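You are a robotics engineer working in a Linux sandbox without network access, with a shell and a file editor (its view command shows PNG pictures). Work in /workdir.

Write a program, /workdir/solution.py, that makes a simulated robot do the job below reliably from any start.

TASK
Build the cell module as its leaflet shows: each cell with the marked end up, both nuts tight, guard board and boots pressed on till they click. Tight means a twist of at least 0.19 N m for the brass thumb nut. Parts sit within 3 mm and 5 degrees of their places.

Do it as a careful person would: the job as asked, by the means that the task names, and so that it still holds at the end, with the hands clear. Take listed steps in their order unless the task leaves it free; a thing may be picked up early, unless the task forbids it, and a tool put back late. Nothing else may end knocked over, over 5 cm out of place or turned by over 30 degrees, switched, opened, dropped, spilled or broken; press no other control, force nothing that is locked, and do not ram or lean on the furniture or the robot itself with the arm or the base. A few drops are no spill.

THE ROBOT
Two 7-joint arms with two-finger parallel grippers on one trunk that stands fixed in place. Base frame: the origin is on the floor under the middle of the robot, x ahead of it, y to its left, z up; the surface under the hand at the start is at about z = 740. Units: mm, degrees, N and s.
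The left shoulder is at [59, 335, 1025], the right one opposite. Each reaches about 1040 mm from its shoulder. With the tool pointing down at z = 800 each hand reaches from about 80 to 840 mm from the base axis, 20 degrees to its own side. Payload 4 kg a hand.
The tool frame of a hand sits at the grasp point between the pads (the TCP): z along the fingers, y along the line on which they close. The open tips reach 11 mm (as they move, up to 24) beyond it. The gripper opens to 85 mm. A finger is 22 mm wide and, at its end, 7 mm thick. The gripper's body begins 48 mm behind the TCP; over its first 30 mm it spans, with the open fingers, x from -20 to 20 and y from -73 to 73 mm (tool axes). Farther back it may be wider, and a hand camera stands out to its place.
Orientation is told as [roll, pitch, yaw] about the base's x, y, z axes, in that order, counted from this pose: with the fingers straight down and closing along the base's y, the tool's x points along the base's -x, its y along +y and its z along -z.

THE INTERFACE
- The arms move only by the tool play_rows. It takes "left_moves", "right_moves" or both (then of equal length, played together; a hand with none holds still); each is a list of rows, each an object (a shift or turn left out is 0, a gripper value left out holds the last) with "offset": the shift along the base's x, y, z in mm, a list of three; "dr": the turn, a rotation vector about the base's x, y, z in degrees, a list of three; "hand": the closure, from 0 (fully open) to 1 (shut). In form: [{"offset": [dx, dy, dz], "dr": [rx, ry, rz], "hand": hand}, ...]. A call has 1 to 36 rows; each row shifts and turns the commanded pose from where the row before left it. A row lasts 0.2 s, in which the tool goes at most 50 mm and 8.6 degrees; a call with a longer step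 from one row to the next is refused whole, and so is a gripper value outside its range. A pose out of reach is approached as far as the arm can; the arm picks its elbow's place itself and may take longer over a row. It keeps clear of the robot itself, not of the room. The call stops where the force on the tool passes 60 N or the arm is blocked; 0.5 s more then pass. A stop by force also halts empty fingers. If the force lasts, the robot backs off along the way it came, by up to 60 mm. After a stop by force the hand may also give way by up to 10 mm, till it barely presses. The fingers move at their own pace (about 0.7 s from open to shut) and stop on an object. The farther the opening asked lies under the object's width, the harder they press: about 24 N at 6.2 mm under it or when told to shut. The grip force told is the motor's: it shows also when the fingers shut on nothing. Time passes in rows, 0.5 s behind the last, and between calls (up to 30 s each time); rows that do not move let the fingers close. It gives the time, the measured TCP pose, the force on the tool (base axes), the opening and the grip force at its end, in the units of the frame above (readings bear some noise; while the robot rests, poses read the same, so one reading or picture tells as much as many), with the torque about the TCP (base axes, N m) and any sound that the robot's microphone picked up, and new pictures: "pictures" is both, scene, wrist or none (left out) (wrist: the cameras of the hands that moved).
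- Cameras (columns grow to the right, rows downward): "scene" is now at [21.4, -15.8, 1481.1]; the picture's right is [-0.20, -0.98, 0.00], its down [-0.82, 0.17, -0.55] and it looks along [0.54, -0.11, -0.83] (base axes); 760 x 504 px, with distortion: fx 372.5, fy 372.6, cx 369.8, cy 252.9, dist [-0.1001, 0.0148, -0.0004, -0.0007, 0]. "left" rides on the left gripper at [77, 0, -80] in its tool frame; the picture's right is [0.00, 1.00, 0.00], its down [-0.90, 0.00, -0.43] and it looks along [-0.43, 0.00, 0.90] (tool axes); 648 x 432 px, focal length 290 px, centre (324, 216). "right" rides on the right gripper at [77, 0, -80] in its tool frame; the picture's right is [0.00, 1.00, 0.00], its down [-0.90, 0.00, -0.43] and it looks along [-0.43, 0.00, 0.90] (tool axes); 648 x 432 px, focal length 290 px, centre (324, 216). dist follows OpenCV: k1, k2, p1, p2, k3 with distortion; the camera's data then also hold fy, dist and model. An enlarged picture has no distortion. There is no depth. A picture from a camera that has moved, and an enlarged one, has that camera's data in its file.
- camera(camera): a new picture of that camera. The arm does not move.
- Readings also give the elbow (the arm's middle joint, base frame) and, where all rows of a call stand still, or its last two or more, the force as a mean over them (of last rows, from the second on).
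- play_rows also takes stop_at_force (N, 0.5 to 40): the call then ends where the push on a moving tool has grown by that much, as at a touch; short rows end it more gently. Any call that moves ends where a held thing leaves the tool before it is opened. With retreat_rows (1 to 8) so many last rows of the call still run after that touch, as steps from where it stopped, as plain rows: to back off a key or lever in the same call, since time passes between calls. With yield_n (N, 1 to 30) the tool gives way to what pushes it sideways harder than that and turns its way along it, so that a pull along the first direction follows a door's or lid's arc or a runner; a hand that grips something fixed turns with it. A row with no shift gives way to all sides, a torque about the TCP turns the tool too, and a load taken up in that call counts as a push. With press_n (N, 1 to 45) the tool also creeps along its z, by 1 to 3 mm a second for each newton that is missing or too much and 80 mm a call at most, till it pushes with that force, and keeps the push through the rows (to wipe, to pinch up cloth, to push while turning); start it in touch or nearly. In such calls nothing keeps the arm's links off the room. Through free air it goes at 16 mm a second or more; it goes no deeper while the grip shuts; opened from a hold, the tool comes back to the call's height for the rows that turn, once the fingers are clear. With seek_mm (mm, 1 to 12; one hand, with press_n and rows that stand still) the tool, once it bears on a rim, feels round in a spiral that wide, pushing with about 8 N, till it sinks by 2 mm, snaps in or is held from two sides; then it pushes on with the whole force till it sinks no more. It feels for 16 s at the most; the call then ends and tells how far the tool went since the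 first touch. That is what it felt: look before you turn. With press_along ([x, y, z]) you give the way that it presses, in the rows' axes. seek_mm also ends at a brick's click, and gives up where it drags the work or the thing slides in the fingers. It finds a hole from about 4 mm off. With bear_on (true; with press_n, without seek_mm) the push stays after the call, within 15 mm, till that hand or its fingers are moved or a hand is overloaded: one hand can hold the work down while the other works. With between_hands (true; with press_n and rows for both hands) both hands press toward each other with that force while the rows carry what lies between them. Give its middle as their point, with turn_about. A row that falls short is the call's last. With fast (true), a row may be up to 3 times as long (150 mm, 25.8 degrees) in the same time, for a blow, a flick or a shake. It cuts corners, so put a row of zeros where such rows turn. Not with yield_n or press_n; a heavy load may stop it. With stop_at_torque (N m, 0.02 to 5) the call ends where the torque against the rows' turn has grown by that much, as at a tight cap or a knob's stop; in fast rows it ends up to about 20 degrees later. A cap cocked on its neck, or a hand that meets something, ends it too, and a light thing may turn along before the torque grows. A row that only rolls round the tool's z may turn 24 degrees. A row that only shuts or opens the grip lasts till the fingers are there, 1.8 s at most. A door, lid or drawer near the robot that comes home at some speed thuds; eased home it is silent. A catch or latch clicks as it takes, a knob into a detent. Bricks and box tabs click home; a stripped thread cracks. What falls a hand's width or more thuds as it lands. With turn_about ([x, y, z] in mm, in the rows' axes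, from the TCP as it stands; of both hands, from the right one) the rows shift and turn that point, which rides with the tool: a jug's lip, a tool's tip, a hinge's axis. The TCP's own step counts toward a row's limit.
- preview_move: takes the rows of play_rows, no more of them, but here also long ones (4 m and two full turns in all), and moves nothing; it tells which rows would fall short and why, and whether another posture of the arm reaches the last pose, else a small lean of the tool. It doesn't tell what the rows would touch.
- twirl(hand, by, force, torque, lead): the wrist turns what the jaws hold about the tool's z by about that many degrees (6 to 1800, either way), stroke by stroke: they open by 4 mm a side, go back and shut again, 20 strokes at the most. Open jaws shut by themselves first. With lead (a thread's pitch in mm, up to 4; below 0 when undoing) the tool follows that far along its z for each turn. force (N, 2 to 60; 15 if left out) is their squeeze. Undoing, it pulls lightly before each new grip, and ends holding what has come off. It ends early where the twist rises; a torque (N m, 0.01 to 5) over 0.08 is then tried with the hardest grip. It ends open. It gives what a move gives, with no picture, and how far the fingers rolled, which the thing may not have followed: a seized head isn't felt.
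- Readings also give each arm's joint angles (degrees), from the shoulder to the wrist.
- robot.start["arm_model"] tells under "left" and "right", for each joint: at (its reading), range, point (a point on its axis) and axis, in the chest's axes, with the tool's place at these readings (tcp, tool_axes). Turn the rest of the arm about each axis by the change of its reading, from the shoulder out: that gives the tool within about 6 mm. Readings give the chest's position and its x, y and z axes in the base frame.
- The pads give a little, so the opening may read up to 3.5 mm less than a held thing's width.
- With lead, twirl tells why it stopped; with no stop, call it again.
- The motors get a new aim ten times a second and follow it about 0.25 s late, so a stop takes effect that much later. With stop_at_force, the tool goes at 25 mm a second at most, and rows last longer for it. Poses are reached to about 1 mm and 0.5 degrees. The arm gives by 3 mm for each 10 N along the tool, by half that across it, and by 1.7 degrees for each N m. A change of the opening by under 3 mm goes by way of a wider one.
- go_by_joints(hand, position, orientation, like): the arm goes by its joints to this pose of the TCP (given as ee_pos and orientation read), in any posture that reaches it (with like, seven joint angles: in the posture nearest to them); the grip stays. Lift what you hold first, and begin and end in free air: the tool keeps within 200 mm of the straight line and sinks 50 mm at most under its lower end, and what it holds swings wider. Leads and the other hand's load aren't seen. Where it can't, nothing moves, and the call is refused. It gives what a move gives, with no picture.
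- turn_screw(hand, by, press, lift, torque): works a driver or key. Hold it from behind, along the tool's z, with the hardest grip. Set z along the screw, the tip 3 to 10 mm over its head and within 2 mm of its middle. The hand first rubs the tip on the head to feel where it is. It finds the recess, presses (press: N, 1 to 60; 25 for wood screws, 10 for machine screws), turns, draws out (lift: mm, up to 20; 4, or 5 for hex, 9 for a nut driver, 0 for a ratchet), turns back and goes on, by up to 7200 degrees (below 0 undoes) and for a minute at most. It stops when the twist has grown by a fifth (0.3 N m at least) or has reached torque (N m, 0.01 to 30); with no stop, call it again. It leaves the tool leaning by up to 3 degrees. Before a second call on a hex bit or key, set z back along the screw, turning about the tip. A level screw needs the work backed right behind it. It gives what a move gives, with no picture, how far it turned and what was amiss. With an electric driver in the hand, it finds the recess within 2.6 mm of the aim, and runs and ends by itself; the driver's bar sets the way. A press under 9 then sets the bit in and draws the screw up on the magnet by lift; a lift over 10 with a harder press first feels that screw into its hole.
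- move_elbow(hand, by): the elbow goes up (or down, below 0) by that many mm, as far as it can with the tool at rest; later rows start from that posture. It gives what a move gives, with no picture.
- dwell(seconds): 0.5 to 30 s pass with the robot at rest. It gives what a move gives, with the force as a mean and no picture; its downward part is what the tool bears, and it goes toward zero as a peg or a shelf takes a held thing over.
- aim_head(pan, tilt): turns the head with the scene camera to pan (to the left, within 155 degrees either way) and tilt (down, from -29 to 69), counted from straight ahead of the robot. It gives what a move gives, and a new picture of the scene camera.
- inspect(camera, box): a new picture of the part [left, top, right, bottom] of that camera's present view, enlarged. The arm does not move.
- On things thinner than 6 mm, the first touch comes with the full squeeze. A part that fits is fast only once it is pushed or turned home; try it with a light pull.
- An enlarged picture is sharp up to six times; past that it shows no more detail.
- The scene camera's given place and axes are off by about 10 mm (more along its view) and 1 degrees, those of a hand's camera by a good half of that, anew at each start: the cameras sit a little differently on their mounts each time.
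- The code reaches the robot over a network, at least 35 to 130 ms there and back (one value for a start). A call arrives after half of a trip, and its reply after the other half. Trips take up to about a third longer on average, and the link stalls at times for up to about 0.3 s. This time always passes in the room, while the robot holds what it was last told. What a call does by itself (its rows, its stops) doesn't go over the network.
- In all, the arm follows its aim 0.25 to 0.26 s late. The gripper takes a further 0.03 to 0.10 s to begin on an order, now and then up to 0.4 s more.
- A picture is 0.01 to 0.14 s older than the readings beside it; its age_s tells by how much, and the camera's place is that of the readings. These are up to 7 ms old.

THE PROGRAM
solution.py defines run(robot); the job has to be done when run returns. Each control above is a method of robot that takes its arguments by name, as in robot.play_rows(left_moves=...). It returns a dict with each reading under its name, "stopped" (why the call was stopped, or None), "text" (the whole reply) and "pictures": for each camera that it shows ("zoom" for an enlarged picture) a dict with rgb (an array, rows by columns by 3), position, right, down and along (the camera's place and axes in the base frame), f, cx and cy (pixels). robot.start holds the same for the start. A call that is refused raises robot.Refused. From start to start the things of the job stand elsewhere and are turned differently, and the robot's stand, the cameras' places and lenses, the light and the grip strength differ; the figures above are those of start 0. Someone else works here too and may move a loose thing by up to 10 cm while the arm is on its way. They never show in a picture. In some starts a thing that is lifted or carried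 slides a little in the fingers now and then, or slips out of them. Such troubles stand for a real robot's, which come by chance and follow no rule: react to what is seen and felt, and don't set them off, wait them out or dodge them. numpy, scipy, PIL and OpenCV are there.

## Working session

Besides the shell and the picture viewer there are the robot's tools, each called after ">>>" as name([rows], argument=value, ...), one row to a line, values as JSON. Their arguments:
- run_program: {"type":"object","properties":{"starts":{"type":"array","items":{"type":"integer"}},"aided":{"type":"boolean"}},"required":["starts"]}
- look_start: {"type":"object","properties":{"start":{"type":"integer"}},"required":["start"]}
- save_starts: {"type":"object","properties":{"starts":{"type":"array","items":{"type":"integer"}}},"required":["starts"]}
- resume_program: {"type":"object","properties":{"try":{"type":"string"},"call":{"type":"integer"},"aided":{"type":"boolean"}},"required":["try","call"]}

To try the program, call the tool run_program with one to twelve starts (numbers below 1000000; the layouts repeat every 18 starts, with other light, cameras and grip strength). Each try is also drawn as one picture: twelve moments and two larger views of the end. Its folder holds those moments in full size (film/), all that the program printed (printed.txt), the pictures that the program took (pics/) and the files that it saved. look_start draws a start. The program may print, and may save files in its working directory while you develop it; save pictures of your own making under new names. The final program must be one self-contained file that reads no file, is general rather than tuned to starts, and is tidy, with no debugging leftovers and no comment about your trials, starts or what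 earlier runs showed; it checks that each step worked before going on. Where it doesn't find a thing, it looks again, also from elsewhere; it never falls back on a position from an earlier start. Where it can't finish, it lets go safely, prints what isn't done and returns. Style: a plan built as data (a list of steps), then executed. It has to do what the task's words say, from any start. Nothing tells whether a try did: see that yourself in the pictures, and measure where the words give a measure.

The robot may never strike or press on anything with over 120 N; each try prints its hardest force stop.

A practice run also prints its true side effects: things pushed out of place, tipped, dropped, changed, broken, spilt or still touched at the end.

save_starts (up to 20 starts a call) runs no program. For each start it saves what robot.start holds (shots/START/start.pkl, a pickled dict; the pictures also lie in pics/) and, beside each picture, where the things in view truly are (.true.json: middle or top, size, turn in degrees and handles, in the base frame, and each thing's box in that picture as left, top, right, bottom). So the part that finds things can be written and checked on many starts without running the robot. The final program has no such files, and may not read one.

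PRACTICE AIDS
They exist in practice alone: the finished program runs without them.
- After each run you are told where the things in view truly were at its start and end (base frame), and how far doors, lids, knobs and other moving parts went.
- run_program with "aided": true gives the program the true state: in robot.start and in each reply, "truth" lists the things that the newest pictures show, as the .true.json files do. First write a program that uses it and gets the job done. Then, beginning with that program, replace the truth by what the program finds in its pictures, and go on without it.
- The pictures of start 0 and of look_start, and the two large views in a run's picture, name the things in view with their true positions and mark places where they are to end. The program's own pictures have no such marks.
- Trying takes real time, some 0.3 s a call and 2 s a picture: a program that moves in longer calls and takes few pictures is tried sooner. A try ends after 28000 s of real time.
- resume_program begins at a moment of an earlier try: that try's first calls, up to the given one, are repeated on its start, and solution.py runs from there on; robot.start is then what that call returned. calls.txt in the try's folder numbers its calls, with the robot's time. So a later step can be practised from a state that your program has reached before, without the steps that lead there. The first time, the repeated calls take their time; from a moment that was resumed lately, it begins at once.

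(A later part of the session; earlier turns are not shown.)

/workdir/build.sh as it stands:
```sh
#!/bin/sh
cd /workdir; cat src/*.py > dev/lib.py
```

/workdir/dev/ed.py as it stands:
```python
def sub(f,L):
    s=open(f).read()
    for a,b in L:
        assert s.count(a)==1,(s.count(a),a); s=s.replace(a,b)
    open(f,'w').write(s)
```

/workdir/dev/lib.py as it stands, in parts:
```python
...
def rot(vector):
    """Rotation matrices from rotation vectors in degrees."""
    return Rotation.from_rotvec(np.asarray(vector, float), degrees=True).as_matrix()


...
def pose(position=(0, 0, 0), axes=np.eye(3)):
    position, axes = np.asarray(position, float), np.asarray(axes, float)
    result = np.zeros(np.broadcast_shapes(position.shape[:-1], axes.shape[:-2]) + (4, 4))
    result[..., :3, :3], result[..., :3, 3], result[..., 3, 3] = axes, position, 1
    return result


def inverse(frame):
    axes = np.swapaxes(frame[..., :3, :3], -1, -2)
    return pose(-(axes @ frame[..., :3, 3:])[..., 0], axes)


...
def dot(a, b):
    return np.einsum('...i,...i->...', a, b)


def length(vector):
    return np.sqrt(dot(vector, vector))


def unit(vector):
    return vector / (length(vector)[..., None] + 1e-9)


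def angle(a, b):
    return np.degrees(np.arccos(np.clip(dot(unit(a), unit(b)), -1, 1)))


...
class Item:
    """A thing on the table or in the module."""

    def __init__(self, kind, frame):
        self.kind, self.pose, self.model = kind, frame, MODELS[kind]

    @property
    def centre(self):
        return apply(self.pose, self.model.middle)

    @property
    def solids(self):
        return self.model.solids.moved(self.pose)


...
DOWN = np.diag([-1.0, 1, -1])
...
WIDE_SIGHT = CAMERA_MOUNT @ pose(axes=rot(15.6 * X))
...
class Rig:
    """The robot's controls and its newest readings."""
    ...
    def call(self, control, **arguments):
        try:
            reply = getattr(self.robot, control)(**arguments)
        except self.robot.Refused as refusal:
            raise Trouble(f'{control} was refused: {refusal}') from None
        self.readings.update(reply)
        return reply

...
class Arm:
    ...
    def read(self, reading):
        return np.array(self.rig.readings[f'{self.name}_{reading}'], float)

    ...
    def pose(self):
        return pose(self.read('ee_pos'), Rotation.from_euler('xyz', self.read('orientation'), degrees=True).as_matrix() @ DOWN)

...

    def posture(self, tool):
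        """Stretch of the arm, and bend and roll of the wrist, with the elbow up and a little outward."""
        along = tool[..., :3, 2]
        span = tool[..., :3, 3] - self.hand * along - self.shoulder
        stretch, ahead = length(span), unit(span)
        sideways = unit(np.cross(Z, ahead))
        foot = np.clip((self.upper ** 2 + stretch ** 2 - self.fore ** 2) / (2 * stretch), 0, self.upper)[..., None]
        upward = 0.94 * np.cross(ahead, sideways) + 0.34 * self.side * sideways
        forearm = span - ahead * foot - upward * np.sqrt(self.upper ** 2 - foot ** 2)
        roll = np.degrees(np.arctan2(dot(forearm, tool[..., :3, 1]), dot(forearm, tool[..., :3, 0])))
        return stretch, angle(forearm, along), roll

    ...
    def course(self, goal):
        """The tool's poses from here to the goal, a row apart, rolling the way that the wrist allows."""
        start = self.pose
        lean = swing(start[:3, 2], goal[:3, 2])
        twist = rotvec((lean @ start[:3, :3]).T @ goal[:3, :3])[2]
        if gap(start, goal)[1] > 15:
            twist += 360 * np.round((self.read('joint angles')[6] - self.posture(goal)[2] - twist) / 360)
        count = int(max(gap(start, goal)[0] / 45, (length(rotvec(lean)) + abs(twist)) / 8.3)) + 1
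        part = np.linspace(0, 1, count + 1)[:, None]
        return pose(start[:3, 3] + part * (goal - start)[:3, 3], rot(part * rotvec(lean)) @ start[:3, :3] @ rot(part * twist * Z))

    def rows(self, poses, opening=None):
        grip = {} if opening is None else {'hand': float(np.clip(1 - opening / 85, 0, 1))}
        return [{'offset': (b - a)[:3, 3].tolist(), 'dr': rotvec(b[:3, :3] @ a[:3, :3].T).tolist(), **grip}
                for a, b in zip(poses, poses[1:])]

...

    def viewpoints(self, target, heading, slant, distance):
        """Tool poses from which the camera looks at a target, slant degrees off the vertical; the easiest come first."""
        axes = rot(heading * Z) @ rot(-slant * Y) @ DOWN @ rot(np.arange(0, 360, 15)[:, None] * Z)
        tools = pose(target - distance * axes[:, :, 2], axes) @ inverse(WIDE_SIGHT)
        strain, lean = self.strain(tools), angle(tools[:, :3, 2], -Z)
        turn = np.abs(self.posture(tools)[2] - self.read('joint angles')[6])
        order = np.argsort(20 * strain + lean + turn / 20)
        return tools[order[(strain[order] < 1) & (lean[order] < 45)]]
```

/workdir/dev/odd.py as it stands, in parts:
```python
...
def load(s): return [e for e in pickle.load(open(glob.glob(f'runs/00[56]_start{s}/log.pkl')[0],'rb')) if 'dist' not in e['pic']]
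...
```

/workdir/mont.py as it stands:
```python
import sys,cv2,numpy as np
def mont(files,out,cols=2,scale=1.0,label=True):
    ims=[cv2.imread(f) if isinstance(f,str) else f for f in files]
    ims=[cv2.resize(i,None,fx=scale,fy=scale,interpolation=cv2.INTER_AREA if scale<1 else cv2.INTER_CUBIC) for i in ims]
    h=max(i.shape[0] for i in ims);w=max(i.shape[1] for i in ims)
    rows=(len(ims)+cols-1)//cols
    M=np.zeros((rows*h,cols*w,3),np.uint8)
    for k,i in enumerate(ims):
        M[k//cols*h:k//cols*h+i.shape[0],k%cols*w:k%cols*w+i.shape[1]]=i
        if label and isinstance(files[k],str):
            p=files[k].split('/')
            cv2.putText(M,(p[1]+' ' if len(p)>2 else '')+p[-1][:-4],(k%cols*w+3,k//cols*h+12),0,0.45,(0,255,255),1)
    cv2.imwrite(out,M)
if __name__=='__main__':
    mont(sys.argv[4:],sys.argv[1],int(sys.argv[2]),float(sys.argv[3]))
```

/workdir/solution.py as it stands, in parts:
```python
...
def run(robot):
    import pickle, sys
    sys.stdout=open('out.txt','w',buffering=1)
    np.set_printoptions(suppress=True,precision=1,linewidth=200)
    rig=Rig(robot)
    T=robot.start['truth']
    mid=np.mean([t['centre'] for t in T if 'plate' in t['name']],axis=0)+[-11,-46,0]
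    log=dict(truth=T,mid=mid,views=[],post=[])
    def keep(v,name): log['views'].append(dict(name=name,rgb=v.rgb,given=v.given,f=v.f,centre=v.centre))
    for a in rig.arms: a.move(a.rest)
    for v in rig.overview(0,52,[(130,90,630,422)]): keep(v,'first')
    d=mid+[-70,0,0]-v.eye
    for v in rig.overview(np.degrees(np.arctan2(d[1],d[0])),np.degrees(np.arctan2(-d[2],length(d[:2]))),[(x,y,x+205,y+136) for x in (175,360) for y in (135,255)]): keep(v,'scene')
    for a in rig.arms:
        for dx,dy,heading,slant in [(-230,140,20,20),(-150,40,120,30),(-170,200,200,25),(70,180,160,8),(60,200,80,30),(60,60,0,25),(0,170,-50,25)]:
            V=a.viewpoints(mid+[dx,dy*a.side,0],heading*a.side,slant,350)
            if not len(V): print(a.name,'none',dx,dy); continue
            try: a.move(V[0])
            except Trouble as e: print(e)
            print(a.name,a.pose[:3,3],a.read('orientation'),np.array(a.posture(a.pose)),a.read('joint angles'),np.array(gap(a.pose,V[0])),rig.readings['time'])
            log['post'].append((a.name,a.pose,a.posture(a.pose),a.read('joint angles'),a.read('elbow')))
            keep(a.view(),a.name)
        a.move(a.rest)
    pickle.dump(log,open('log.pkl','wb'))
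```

>>> run_program(starts=[35], aided=true)

```text
start 35: the program crashed; ended at 3 s after 1 calls; force stops 0; side effects: none; picture: runs/010_start35/film.png
truly, at the start (base frame, mm): module base middle [505.0, -41.0, 798.0], turned -73.0 degrees; temperature sensor middle [725.0, 109.0, 769.0], turned -64.0 degrees; teal cell middle [561.0, 231.0, 781.0], turned -30.0 degrees; teal cell middle [683.0, 54.0, 781.0], turned 87.0 degrees; teal cell middle [610.0, 150.0, 781.0], turned -176.0 degrees; teal cell middle [769.0, 205.0, 781.0], turned -129.0 degrees; teal cell middle [667.0, 11.0, 781.0], turned 86.0 degrees; teal cell middle [716.0, 205.0, 781.0], turned -35.0 degrees; teal cell middle [663.0, 205.0, 781.0], turned 12.0 degrees; teal cell middle [769.0, 150.0, 781.0], turned 59.0 degrees; spacer sleeve middle [491.0, -320.0, 765.0], turned -79.0 degrees; spacer sleeve middle [665.0, -237.0, 771.0], turned -139.0 degrees; upper cell holder middle [837.0, 15.0, 760.0], turned -90.0 degrees; copper bus plate middle [735.0, 50.0, 757.0], turned -90.0 degrees; copper bus plate middle [735.0, -35.0, 757.0], turned -90.0 degrees; clamp cover middle [837.0, -200.0, 764.0], turned -90.0 degrees
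truly, at the end (base frame, mm): module base middle [505.0, -41.0, 798.0], turned -73.0 degrees; temperature sensor middle [725.0, 109.0, 769.0], turned -64.0 degrees; teal cell middle [561.0, 231.0, 781.0], turned -30.0 degrees; teal cell middle [683.0, 54.0, 781.0], turned 87.0 degrees; teal cell middle [610.0, 150.0, 781.0], turned -176.0 degrees; teal cell middle [769.0, 205.0, 781.0], turned -129.0 degrees; teal cell middle [667.0, 11.0, 781.0], turned 86.0 degrees; teal cell middle [716.0, 205.0, 781.0], turned -35.0 degrees; teal cell middle [663.0, 205.0, 781.0], turned 12.0 degrees; teal cell middle [769.0, 150.0, 781.0], turned 59.0 degrees; spacer sleeve middle [491.0, -320.0, 765.0], turned -79.0 degrees; spacer sleeve middle [665.0, -237.0, 771.0], turned -139.0 degrees; upper cell holder middle [837.0, 15.0, 760.0], turned -90.0 degrees; copper bus plate middle [735.0, 50.0, 757.0], turned -90.0 degrees; copper bus plate middle [735.0, -35.0, 757.0], turned -90.0 degrees; clamp cover middle [837.0, -200.0, 764.0], turned -90.0 degrees
Traceback (most recent call last):
  File "solution.py", line 573, in run
    for a in rig.arms: a.move(a.rest)
                       ~~~~~~^^^^^^^^
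  File "solution.py", line 548, in move
    raise Trouble(f"the {self.name} arm fell short by {distance:.0f} mm ({reply['stopped'] or 'out of reach'})")
<run_path>.Trouble: the left arm fell short by 244 mm (out of reach)
```

```bash
cd /workdir && cut -c1-700 runs/010_start35/calls.txt; python3 mont.py pics/m.png 1 0.6 runs/010_start35/film.png
```

```text
1 3.0 s play_rows
```

View /workdir/pics/m.png

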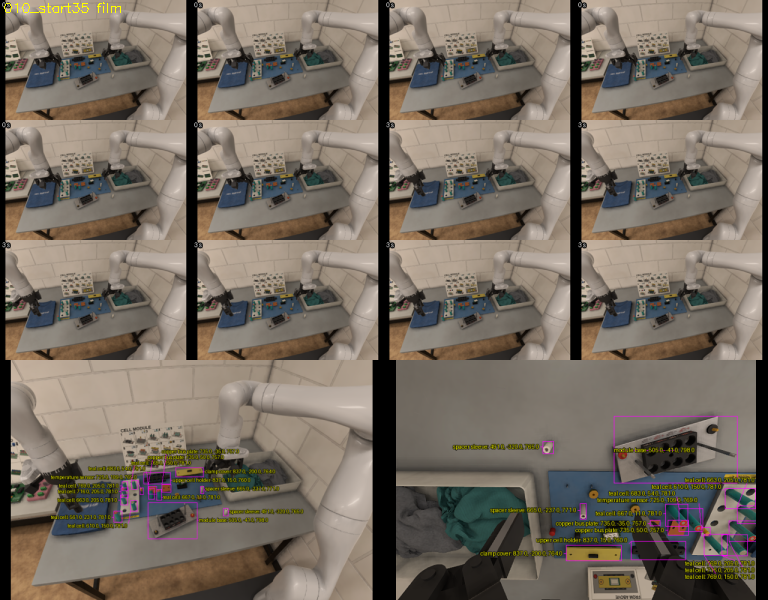

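```bash
cd /workdir && python3 - <<'E'
import sys; sys.path.insert(0,'/workdir/dev')
from util import *
for s in (17,0):
  st=pickle.load(open(f'/workdir/shots/{s}/start.pkl','rb'))
  class R: start=st
  rig=Rig(R)
  for a in rig.arms:
    print(np.array(st['arm_model'][a.name]['point']).tolist(),a.shoulder,a.upper,a.fore,a.hand,a.posture(a.pose),a.read('joint angles'))
a=rig.arms[0]
print(a.rows([*a.course(a.rest),a.rest,a.rest])[-4:])
E
```

```text
[[60.0, 330.0, -128.4], [60.8, 335.3, 0.0], [126.1, 331.4, 200.1], [187.0, 315.9, 401.0], [353.6, 193.8, 372.2], [439.9, 134.3, 357.2], [439.8, 134.2, 189.7]] [  60.8  335.3 1024.8] 420.8370230861349 314.4128019022126 309.500032310176 (np.float64(558.2777741253818), np.float64(83.44402465005584), np.float64(-137.2353776339365)) [  9.   18.  -25.4  81.9   7.7  81.8 145.5]
[[60.0, -330.0, -128.4], [58.7, -335.2, 0.0], [155.5, -365.0, 184.5], [250.6, -383.6, 371.4], [418.0, -261.7, 346.6], [504.5, -202.2, 332.9], [504.5, -202.1, 165.4]] [  58.7 -335.2 1024.8] 420.83979136958993 314.40963725687544 309.5000161550884 (np.float64(572.2046144134615), np.float64(81.4473247459614), np.float64(148.99125230837393)) [-13.5  28.7 -48.8  78.2  21.4  82.5 145.6]
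[[60.0, 330.0, -128.4], [59.4, 335.3, 0.0], [153.8, 353.1, 187.2], [246.2, 359.0, 376.3], [418.2, 249.1, 333.7], [507.0, 195.8, 311.1], [507.0, 195.6, 143.7]] [  59.3  335.2 1024.9] 420.78215266334666 314.4867564779159 309.50006462034867 (np.float64(562.6316647514045), np.float64(78.06612054736529), np.float64(-147.80847342945046)) [ -6.8  27.1 -37.3  80.6  16.4  77.7 149.1]
[[60.0, -330.0, -128.4], [57.5, -334.7, 0.0], [112.1, -371.1, 200.0], [166.2, -396.7, 401.8], [328.0, -267.8, 375.3], [411.8, -204.8, 360.9], [411.9, -204.4, 193.5]] [  57.4 -334.8 1024.9] 420.83598943056194 314.35295449542065 309.5005492725336 (np.float64(521.9011931813593), np.float64(81.90098006078462), np.float64(143.74871245493668)) [-28.1  18.1 -63.8  89.9  16.3  82.1 143.1]
[{'offset': [-3.2636363636363512, 9.378787878787875, 1.7757575757575523], 'dr': [0.00010853715947544497, 0.0004890520434598908, -8.181818168174805]}, {'offset': [-3.2636363636363512, 9.378787878787875, 1.7757575757575523], 'dr': [0.00010853715947544662, 0.0005045775051376548, -8.181818167232137]}, {'offset': [0.0, 0.0, 0.0], 'dr': [-0.0035878251703369214, -1.0037812291657626e-12, 3.20597717204032e-08]}, {'offset': [0.0, 0.0, 0.0], 'dr': [0.0, 0.0, 0.0]}]
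```

```bash
cd /workdir && python3 - <<'E'
import sys,pickle; sys.path.insert(0,'/workdir/dev')
from ed import sub
st=pickle.load(open(f'/workdir/shots/0/start.pkl','rb')); print(st['arm_model']['left']['axis'])
sub('/workdir/src/a_geom.py',[("np.degrees(np.arccos(np.clip(dot(unit(a), unit(b)), -1, 1)))","np.degrees(np.arctan2(length(np.cross(a, b)), dot(a, b)))")])
sub('/workdir/src/d_robot.py',[("self.read('joint angles')[6] - self.posture(goal)[2]","self.roll - self.posture(goal)[2]"),("self.posture(tools)[2] - self.read('joint angles')[6]","self.posture(tools)[2] - self.roll"),
('''    def posture(self''','''    @property
    def roll(self):
        """The last joint's angle; the two arms count it in mirrored ways."""
        return -self.side * self.read('joint angles')[6]

    def posture(self''')])
E
sed -n '/^def run/,$p' solution.py > dev/x_survey.py; ./build.sh; cat dev/lib.py dev/x_survey.py > solution.py
```

```text
[[0.0, 0.0, -1.0], [-0.119, 0.9929, 0.0], [0.4526, 0.0542, 0.89], [0.4406, 0.8542, -0.2761], [0.8387, -0.5013, -0.2128], [0.5131, 0.8583, -0.0001], [0.0004, -0.0004, -1.0]]
```

>>> run_program(starts=[35], aided=true)

```text
start 35: the program ran to its end; ended at 65 s after 29 calls; force stops 0; side effects: none; picture: runs/011_start35/film.png
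truly, at the start (base frame, mm): module base middle [505.0, -41.0, 798.0], turned -73.0 degrees; temperature sensor middle [725.0, 109.0, 769.0], turned -64.0 degrees; teal cell middle [561.0, 231.0, 781.0], turned -30.0 degrees; teal cell middle [683.0, 54.0, 781.0], turned 87.0 degrees; teal cell middle [610.0, 150.0, 781.0], turned -176.0 degrees; teal cell middle [769.0, 205.0, 781.0], turned -129.0 degrees; teal cell middle [667.0, 11.0, 781.0], turned 86.0 degrees; teal cell middle [716.0, 205.0, 781.0], turned -35.0 degrees; teal cell middle [663.0, 205.0, 781.0], turned 12.0 degrees; teal cell middle [769.0, 150.0, 781.0], turned 59.0 degrees; spacer sleeve middle [491.0, -320.0, 765.0], turned -79.0 degrees; spacer sleeve middle [665.0, -237.0, 771.0], turned -139.0 degrees; upper cell holder middle [837.0, 15.0, 760.0], turned -90.0 degrees; copper bus plate middle [735.0, 50.0, 757.0], turned -90.0 degrees; copper bus plate middle [735.0, -35.0, 757.0], turned -90.0 degrees; clamp cover middle [837.0, -200.0, 764.0], turned -90.0 degrees
truly, at the end (base frame, mm): module base middle [505.0, -41.0, 798.0], turned -73.0 degrees; temperature sensor middle [725.0, 109.0, 769.0], turned -64.0 degrees; teal cell middle [561.0, 231.0, 781.0], turned -30.0 degrees; teal cell middle [683.0, 54.0, 781.0], turned 87.0 degrees; teal cell middle [610.0, 150.0, 781.0], turned -176.0 degrees; teal cell middle [769.0, 205.0, 781.0], turned -129.0 degrees; teal cell middle [667.0, 11.0, 781.0], turned 86.0 degrees; teal cell middle [716.0, 205.0, 781.0], turned -35.0 degrees; teal cell middle [663.0, 205.0, 781.0], turned 12.0 degrees; teal cell middle [769.0, 150.0, 781.0], turned 59.0 degrees; spacer sleeve middle [491.0, -320.0, 765.0], turned -79.0 degrees; spacer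 sleeve middle [665.0, -237.0, 771.0], turned -139.0 degrees; upper cell holder middle [837.0, 15.0, 760.0], turned -90.0 degrees; copper bus plate middle [735.0, 50.0, 757.0], turned -90.0 degrees; copper bus plate middle [735.0, -35.0, 757.0], turned -90.0 degrees; clamp cover middle [837.0, -200.0, 764.0], turned -90.0 degrees
```

```bash
cd /workdir && cat runs/011_start35/out.txt; python3 - <<'E'
import sys; sys.path.insert(0,'/workdir/dev')
from util import *
L=pickle.load(open('runs/011_start35/log.pkl','rb'))
mont([cv2.resize(l['rgb'][:,:,::-1],(648,432)) for l in L['views']],'pics/m.png',5,0.5)
E
```

```text
left [ 471.4   74.4 1019. ] [ 4.9 -9.3  5.1] [ 553.7   75.6 -117.7] [ 20.6  25.1 -26.6  83.2  22.2  73.  123.3] [2.3 0.3] 12.6
left none -150 40
left [ 600.   213.1 1014.4] [ 12.5 -11.9 169.7] [679.4 100.6   7.2] [  8.5  45.8   7.6  45.7 -16.6 101.9   4.9] [2.  0.1] 18.4
left none 70 180
left none 60 200
left [ 713.1   64.  1007.9] [-17.7  -8.1  44.7] [ 663.7   67.3 -103.1] [ 16.5  44.3 -14.   51.8  11.9  65.5 108.6] [2.6 0.2] 23.5
left [ 645.6  157.4 1011.6] [ 17.5  -7.9 -94.8] [583.7  57.3 115.3] [ 34.   32.1  34.5  76.9 -28.6  60.  -81.9] [2.5 0.1] 30.2
right [ 465.5 -167.3 1021. ] [ -0.2  -9.9 -20. ] [503.8  69.  112.1] [-11.9  22.6 -54.5  94.2  28.7  69.5 110.8] [1.1 0.3] 39.0
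right none -150 40
right [ 600.8 -288.9 1014.6] [ -12.5  -12.1 -169.7] [680.3 102.6  -0.1] [ -7.4  46.8 -16.8  45.5   0.6 102.    3.4] [1.5 0.3] 44.5
right none 70 180
right [ 703.3 -135.6  987.3] [  29.1    1.5 -152.2] [697.4  92.6  -9.3] [28.6 53.9 -3.4 39.  31.9 87.7 -4.7] [2.  0.4] 47.1
right [ 715.7 -142.5 1010.7] [ 17.6  -8.2 -44.7] [646.2  64.6 109.8] [ -1.6  44.9 -39.2  57.6  30.1  66.2 104.9] [1.6 0.2] 51.6
right [ 663.5 -235.1 1014.1] [-12.7 -11.7  80.4] [ 602.7   62.4 -118. ] [ 11.4  31.9  11.6  71.8 -16.5  62.6 -97.4] [2.1 0.3] 58.6
```

View /workdir/pics/m.png

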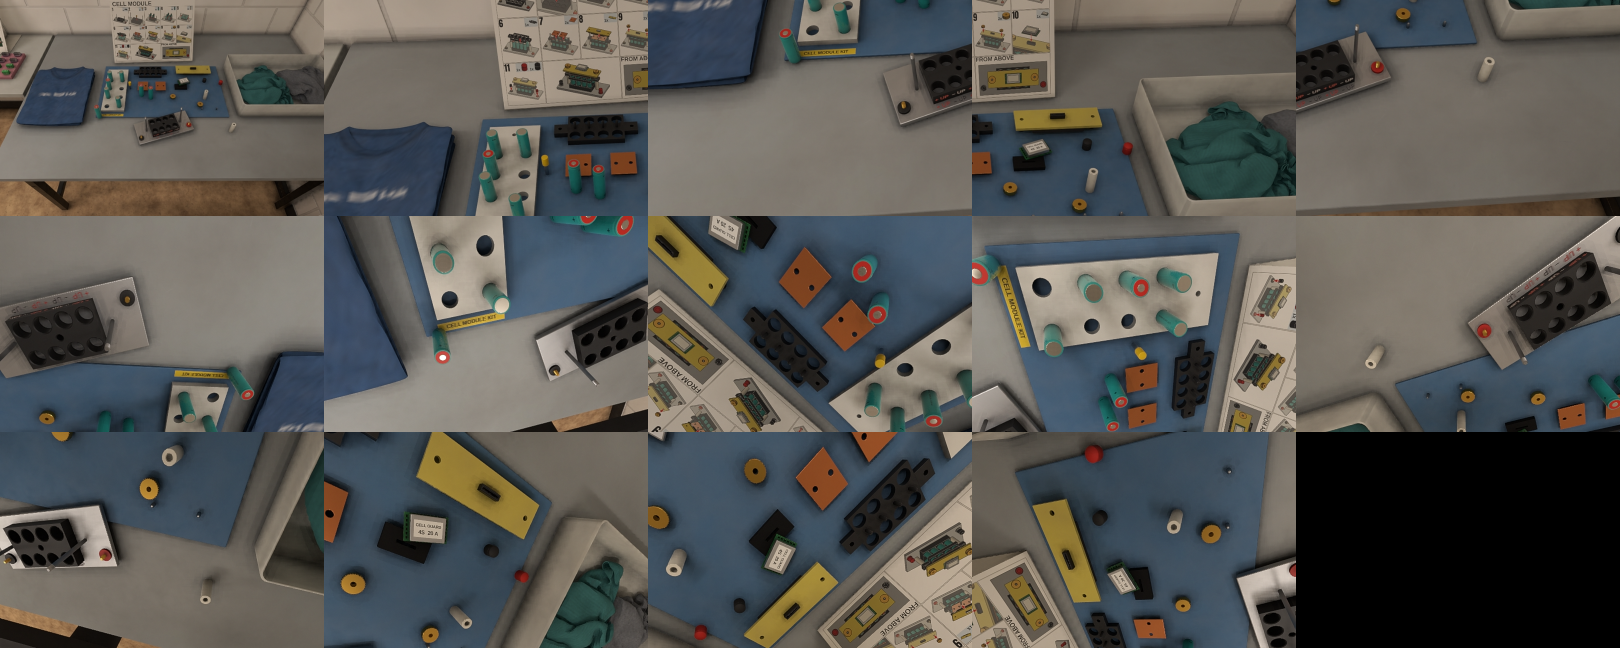

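```bash
cd /workdir && python3 - <<'E'
import sys,pickle; sys.path.insert(0,'/workdir/dev')
from ed import sub
s=open('src/d_robot.py').read()
s=s[:s.index('    def viewpoints')]+'''    def viewpoints(self, target, heading, slant, distance):
        """Tool poses from which the camera looks at a target; first those that are easy and nearest to the wanted direction."""
        tilts = [(a, b, 0) for a, b in itertools.product(range(-48, 49, 8), repeat=2) if np.hypot(a, b) < 50]
        axes = (rot(tilts)[:, None] @ DOWN @ rot(np.arange(0, 360, 15)[:, None] * Z)).reshape(-1, 3, 3)
        tools = pose(target - distance * axes[:, :, 2], axes) @ inverse(WIDE_SIGHT)
        strain, lean = self.strain(tools), angle(tools[:, :3, 2], -Z)
        miss = angle(axes[:, :, 2], rot(heading * Z) @ rot(-slant * Y) @ -Z)
        order = np.argsort(3 * miss + 20 * strain + lean + np.abs(self.posture(tools)[2] - self.roll) / 20)
        return tools[order[(strain[order] < 0.8) & (lean[order] < 45)]]


'''
open('src/d_robot.py','w').write(s)
sub('dev/x_survey.py',[("[(-230,140,20,20),(-150,40,120,30),(-170,200,200,25),(70,180,160,8),(60,200,80,30),(60,60,0,25),(0,170,-50,25)]","[(30,170,-50,25),(70,60,0,25),(-230,140,20,20),(-150,30,110,25),(-180,210,200,25),(80,170,160,8),(40,220,80,30)]"),
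("    pickle.dump","    rig.call('aim_head',pan=120,tilt=0)\n    pickle.dump")])
E
./build.sh; cat dev/lib.py dev/x_survey.py > solution.py
```

```text
(no output)
```

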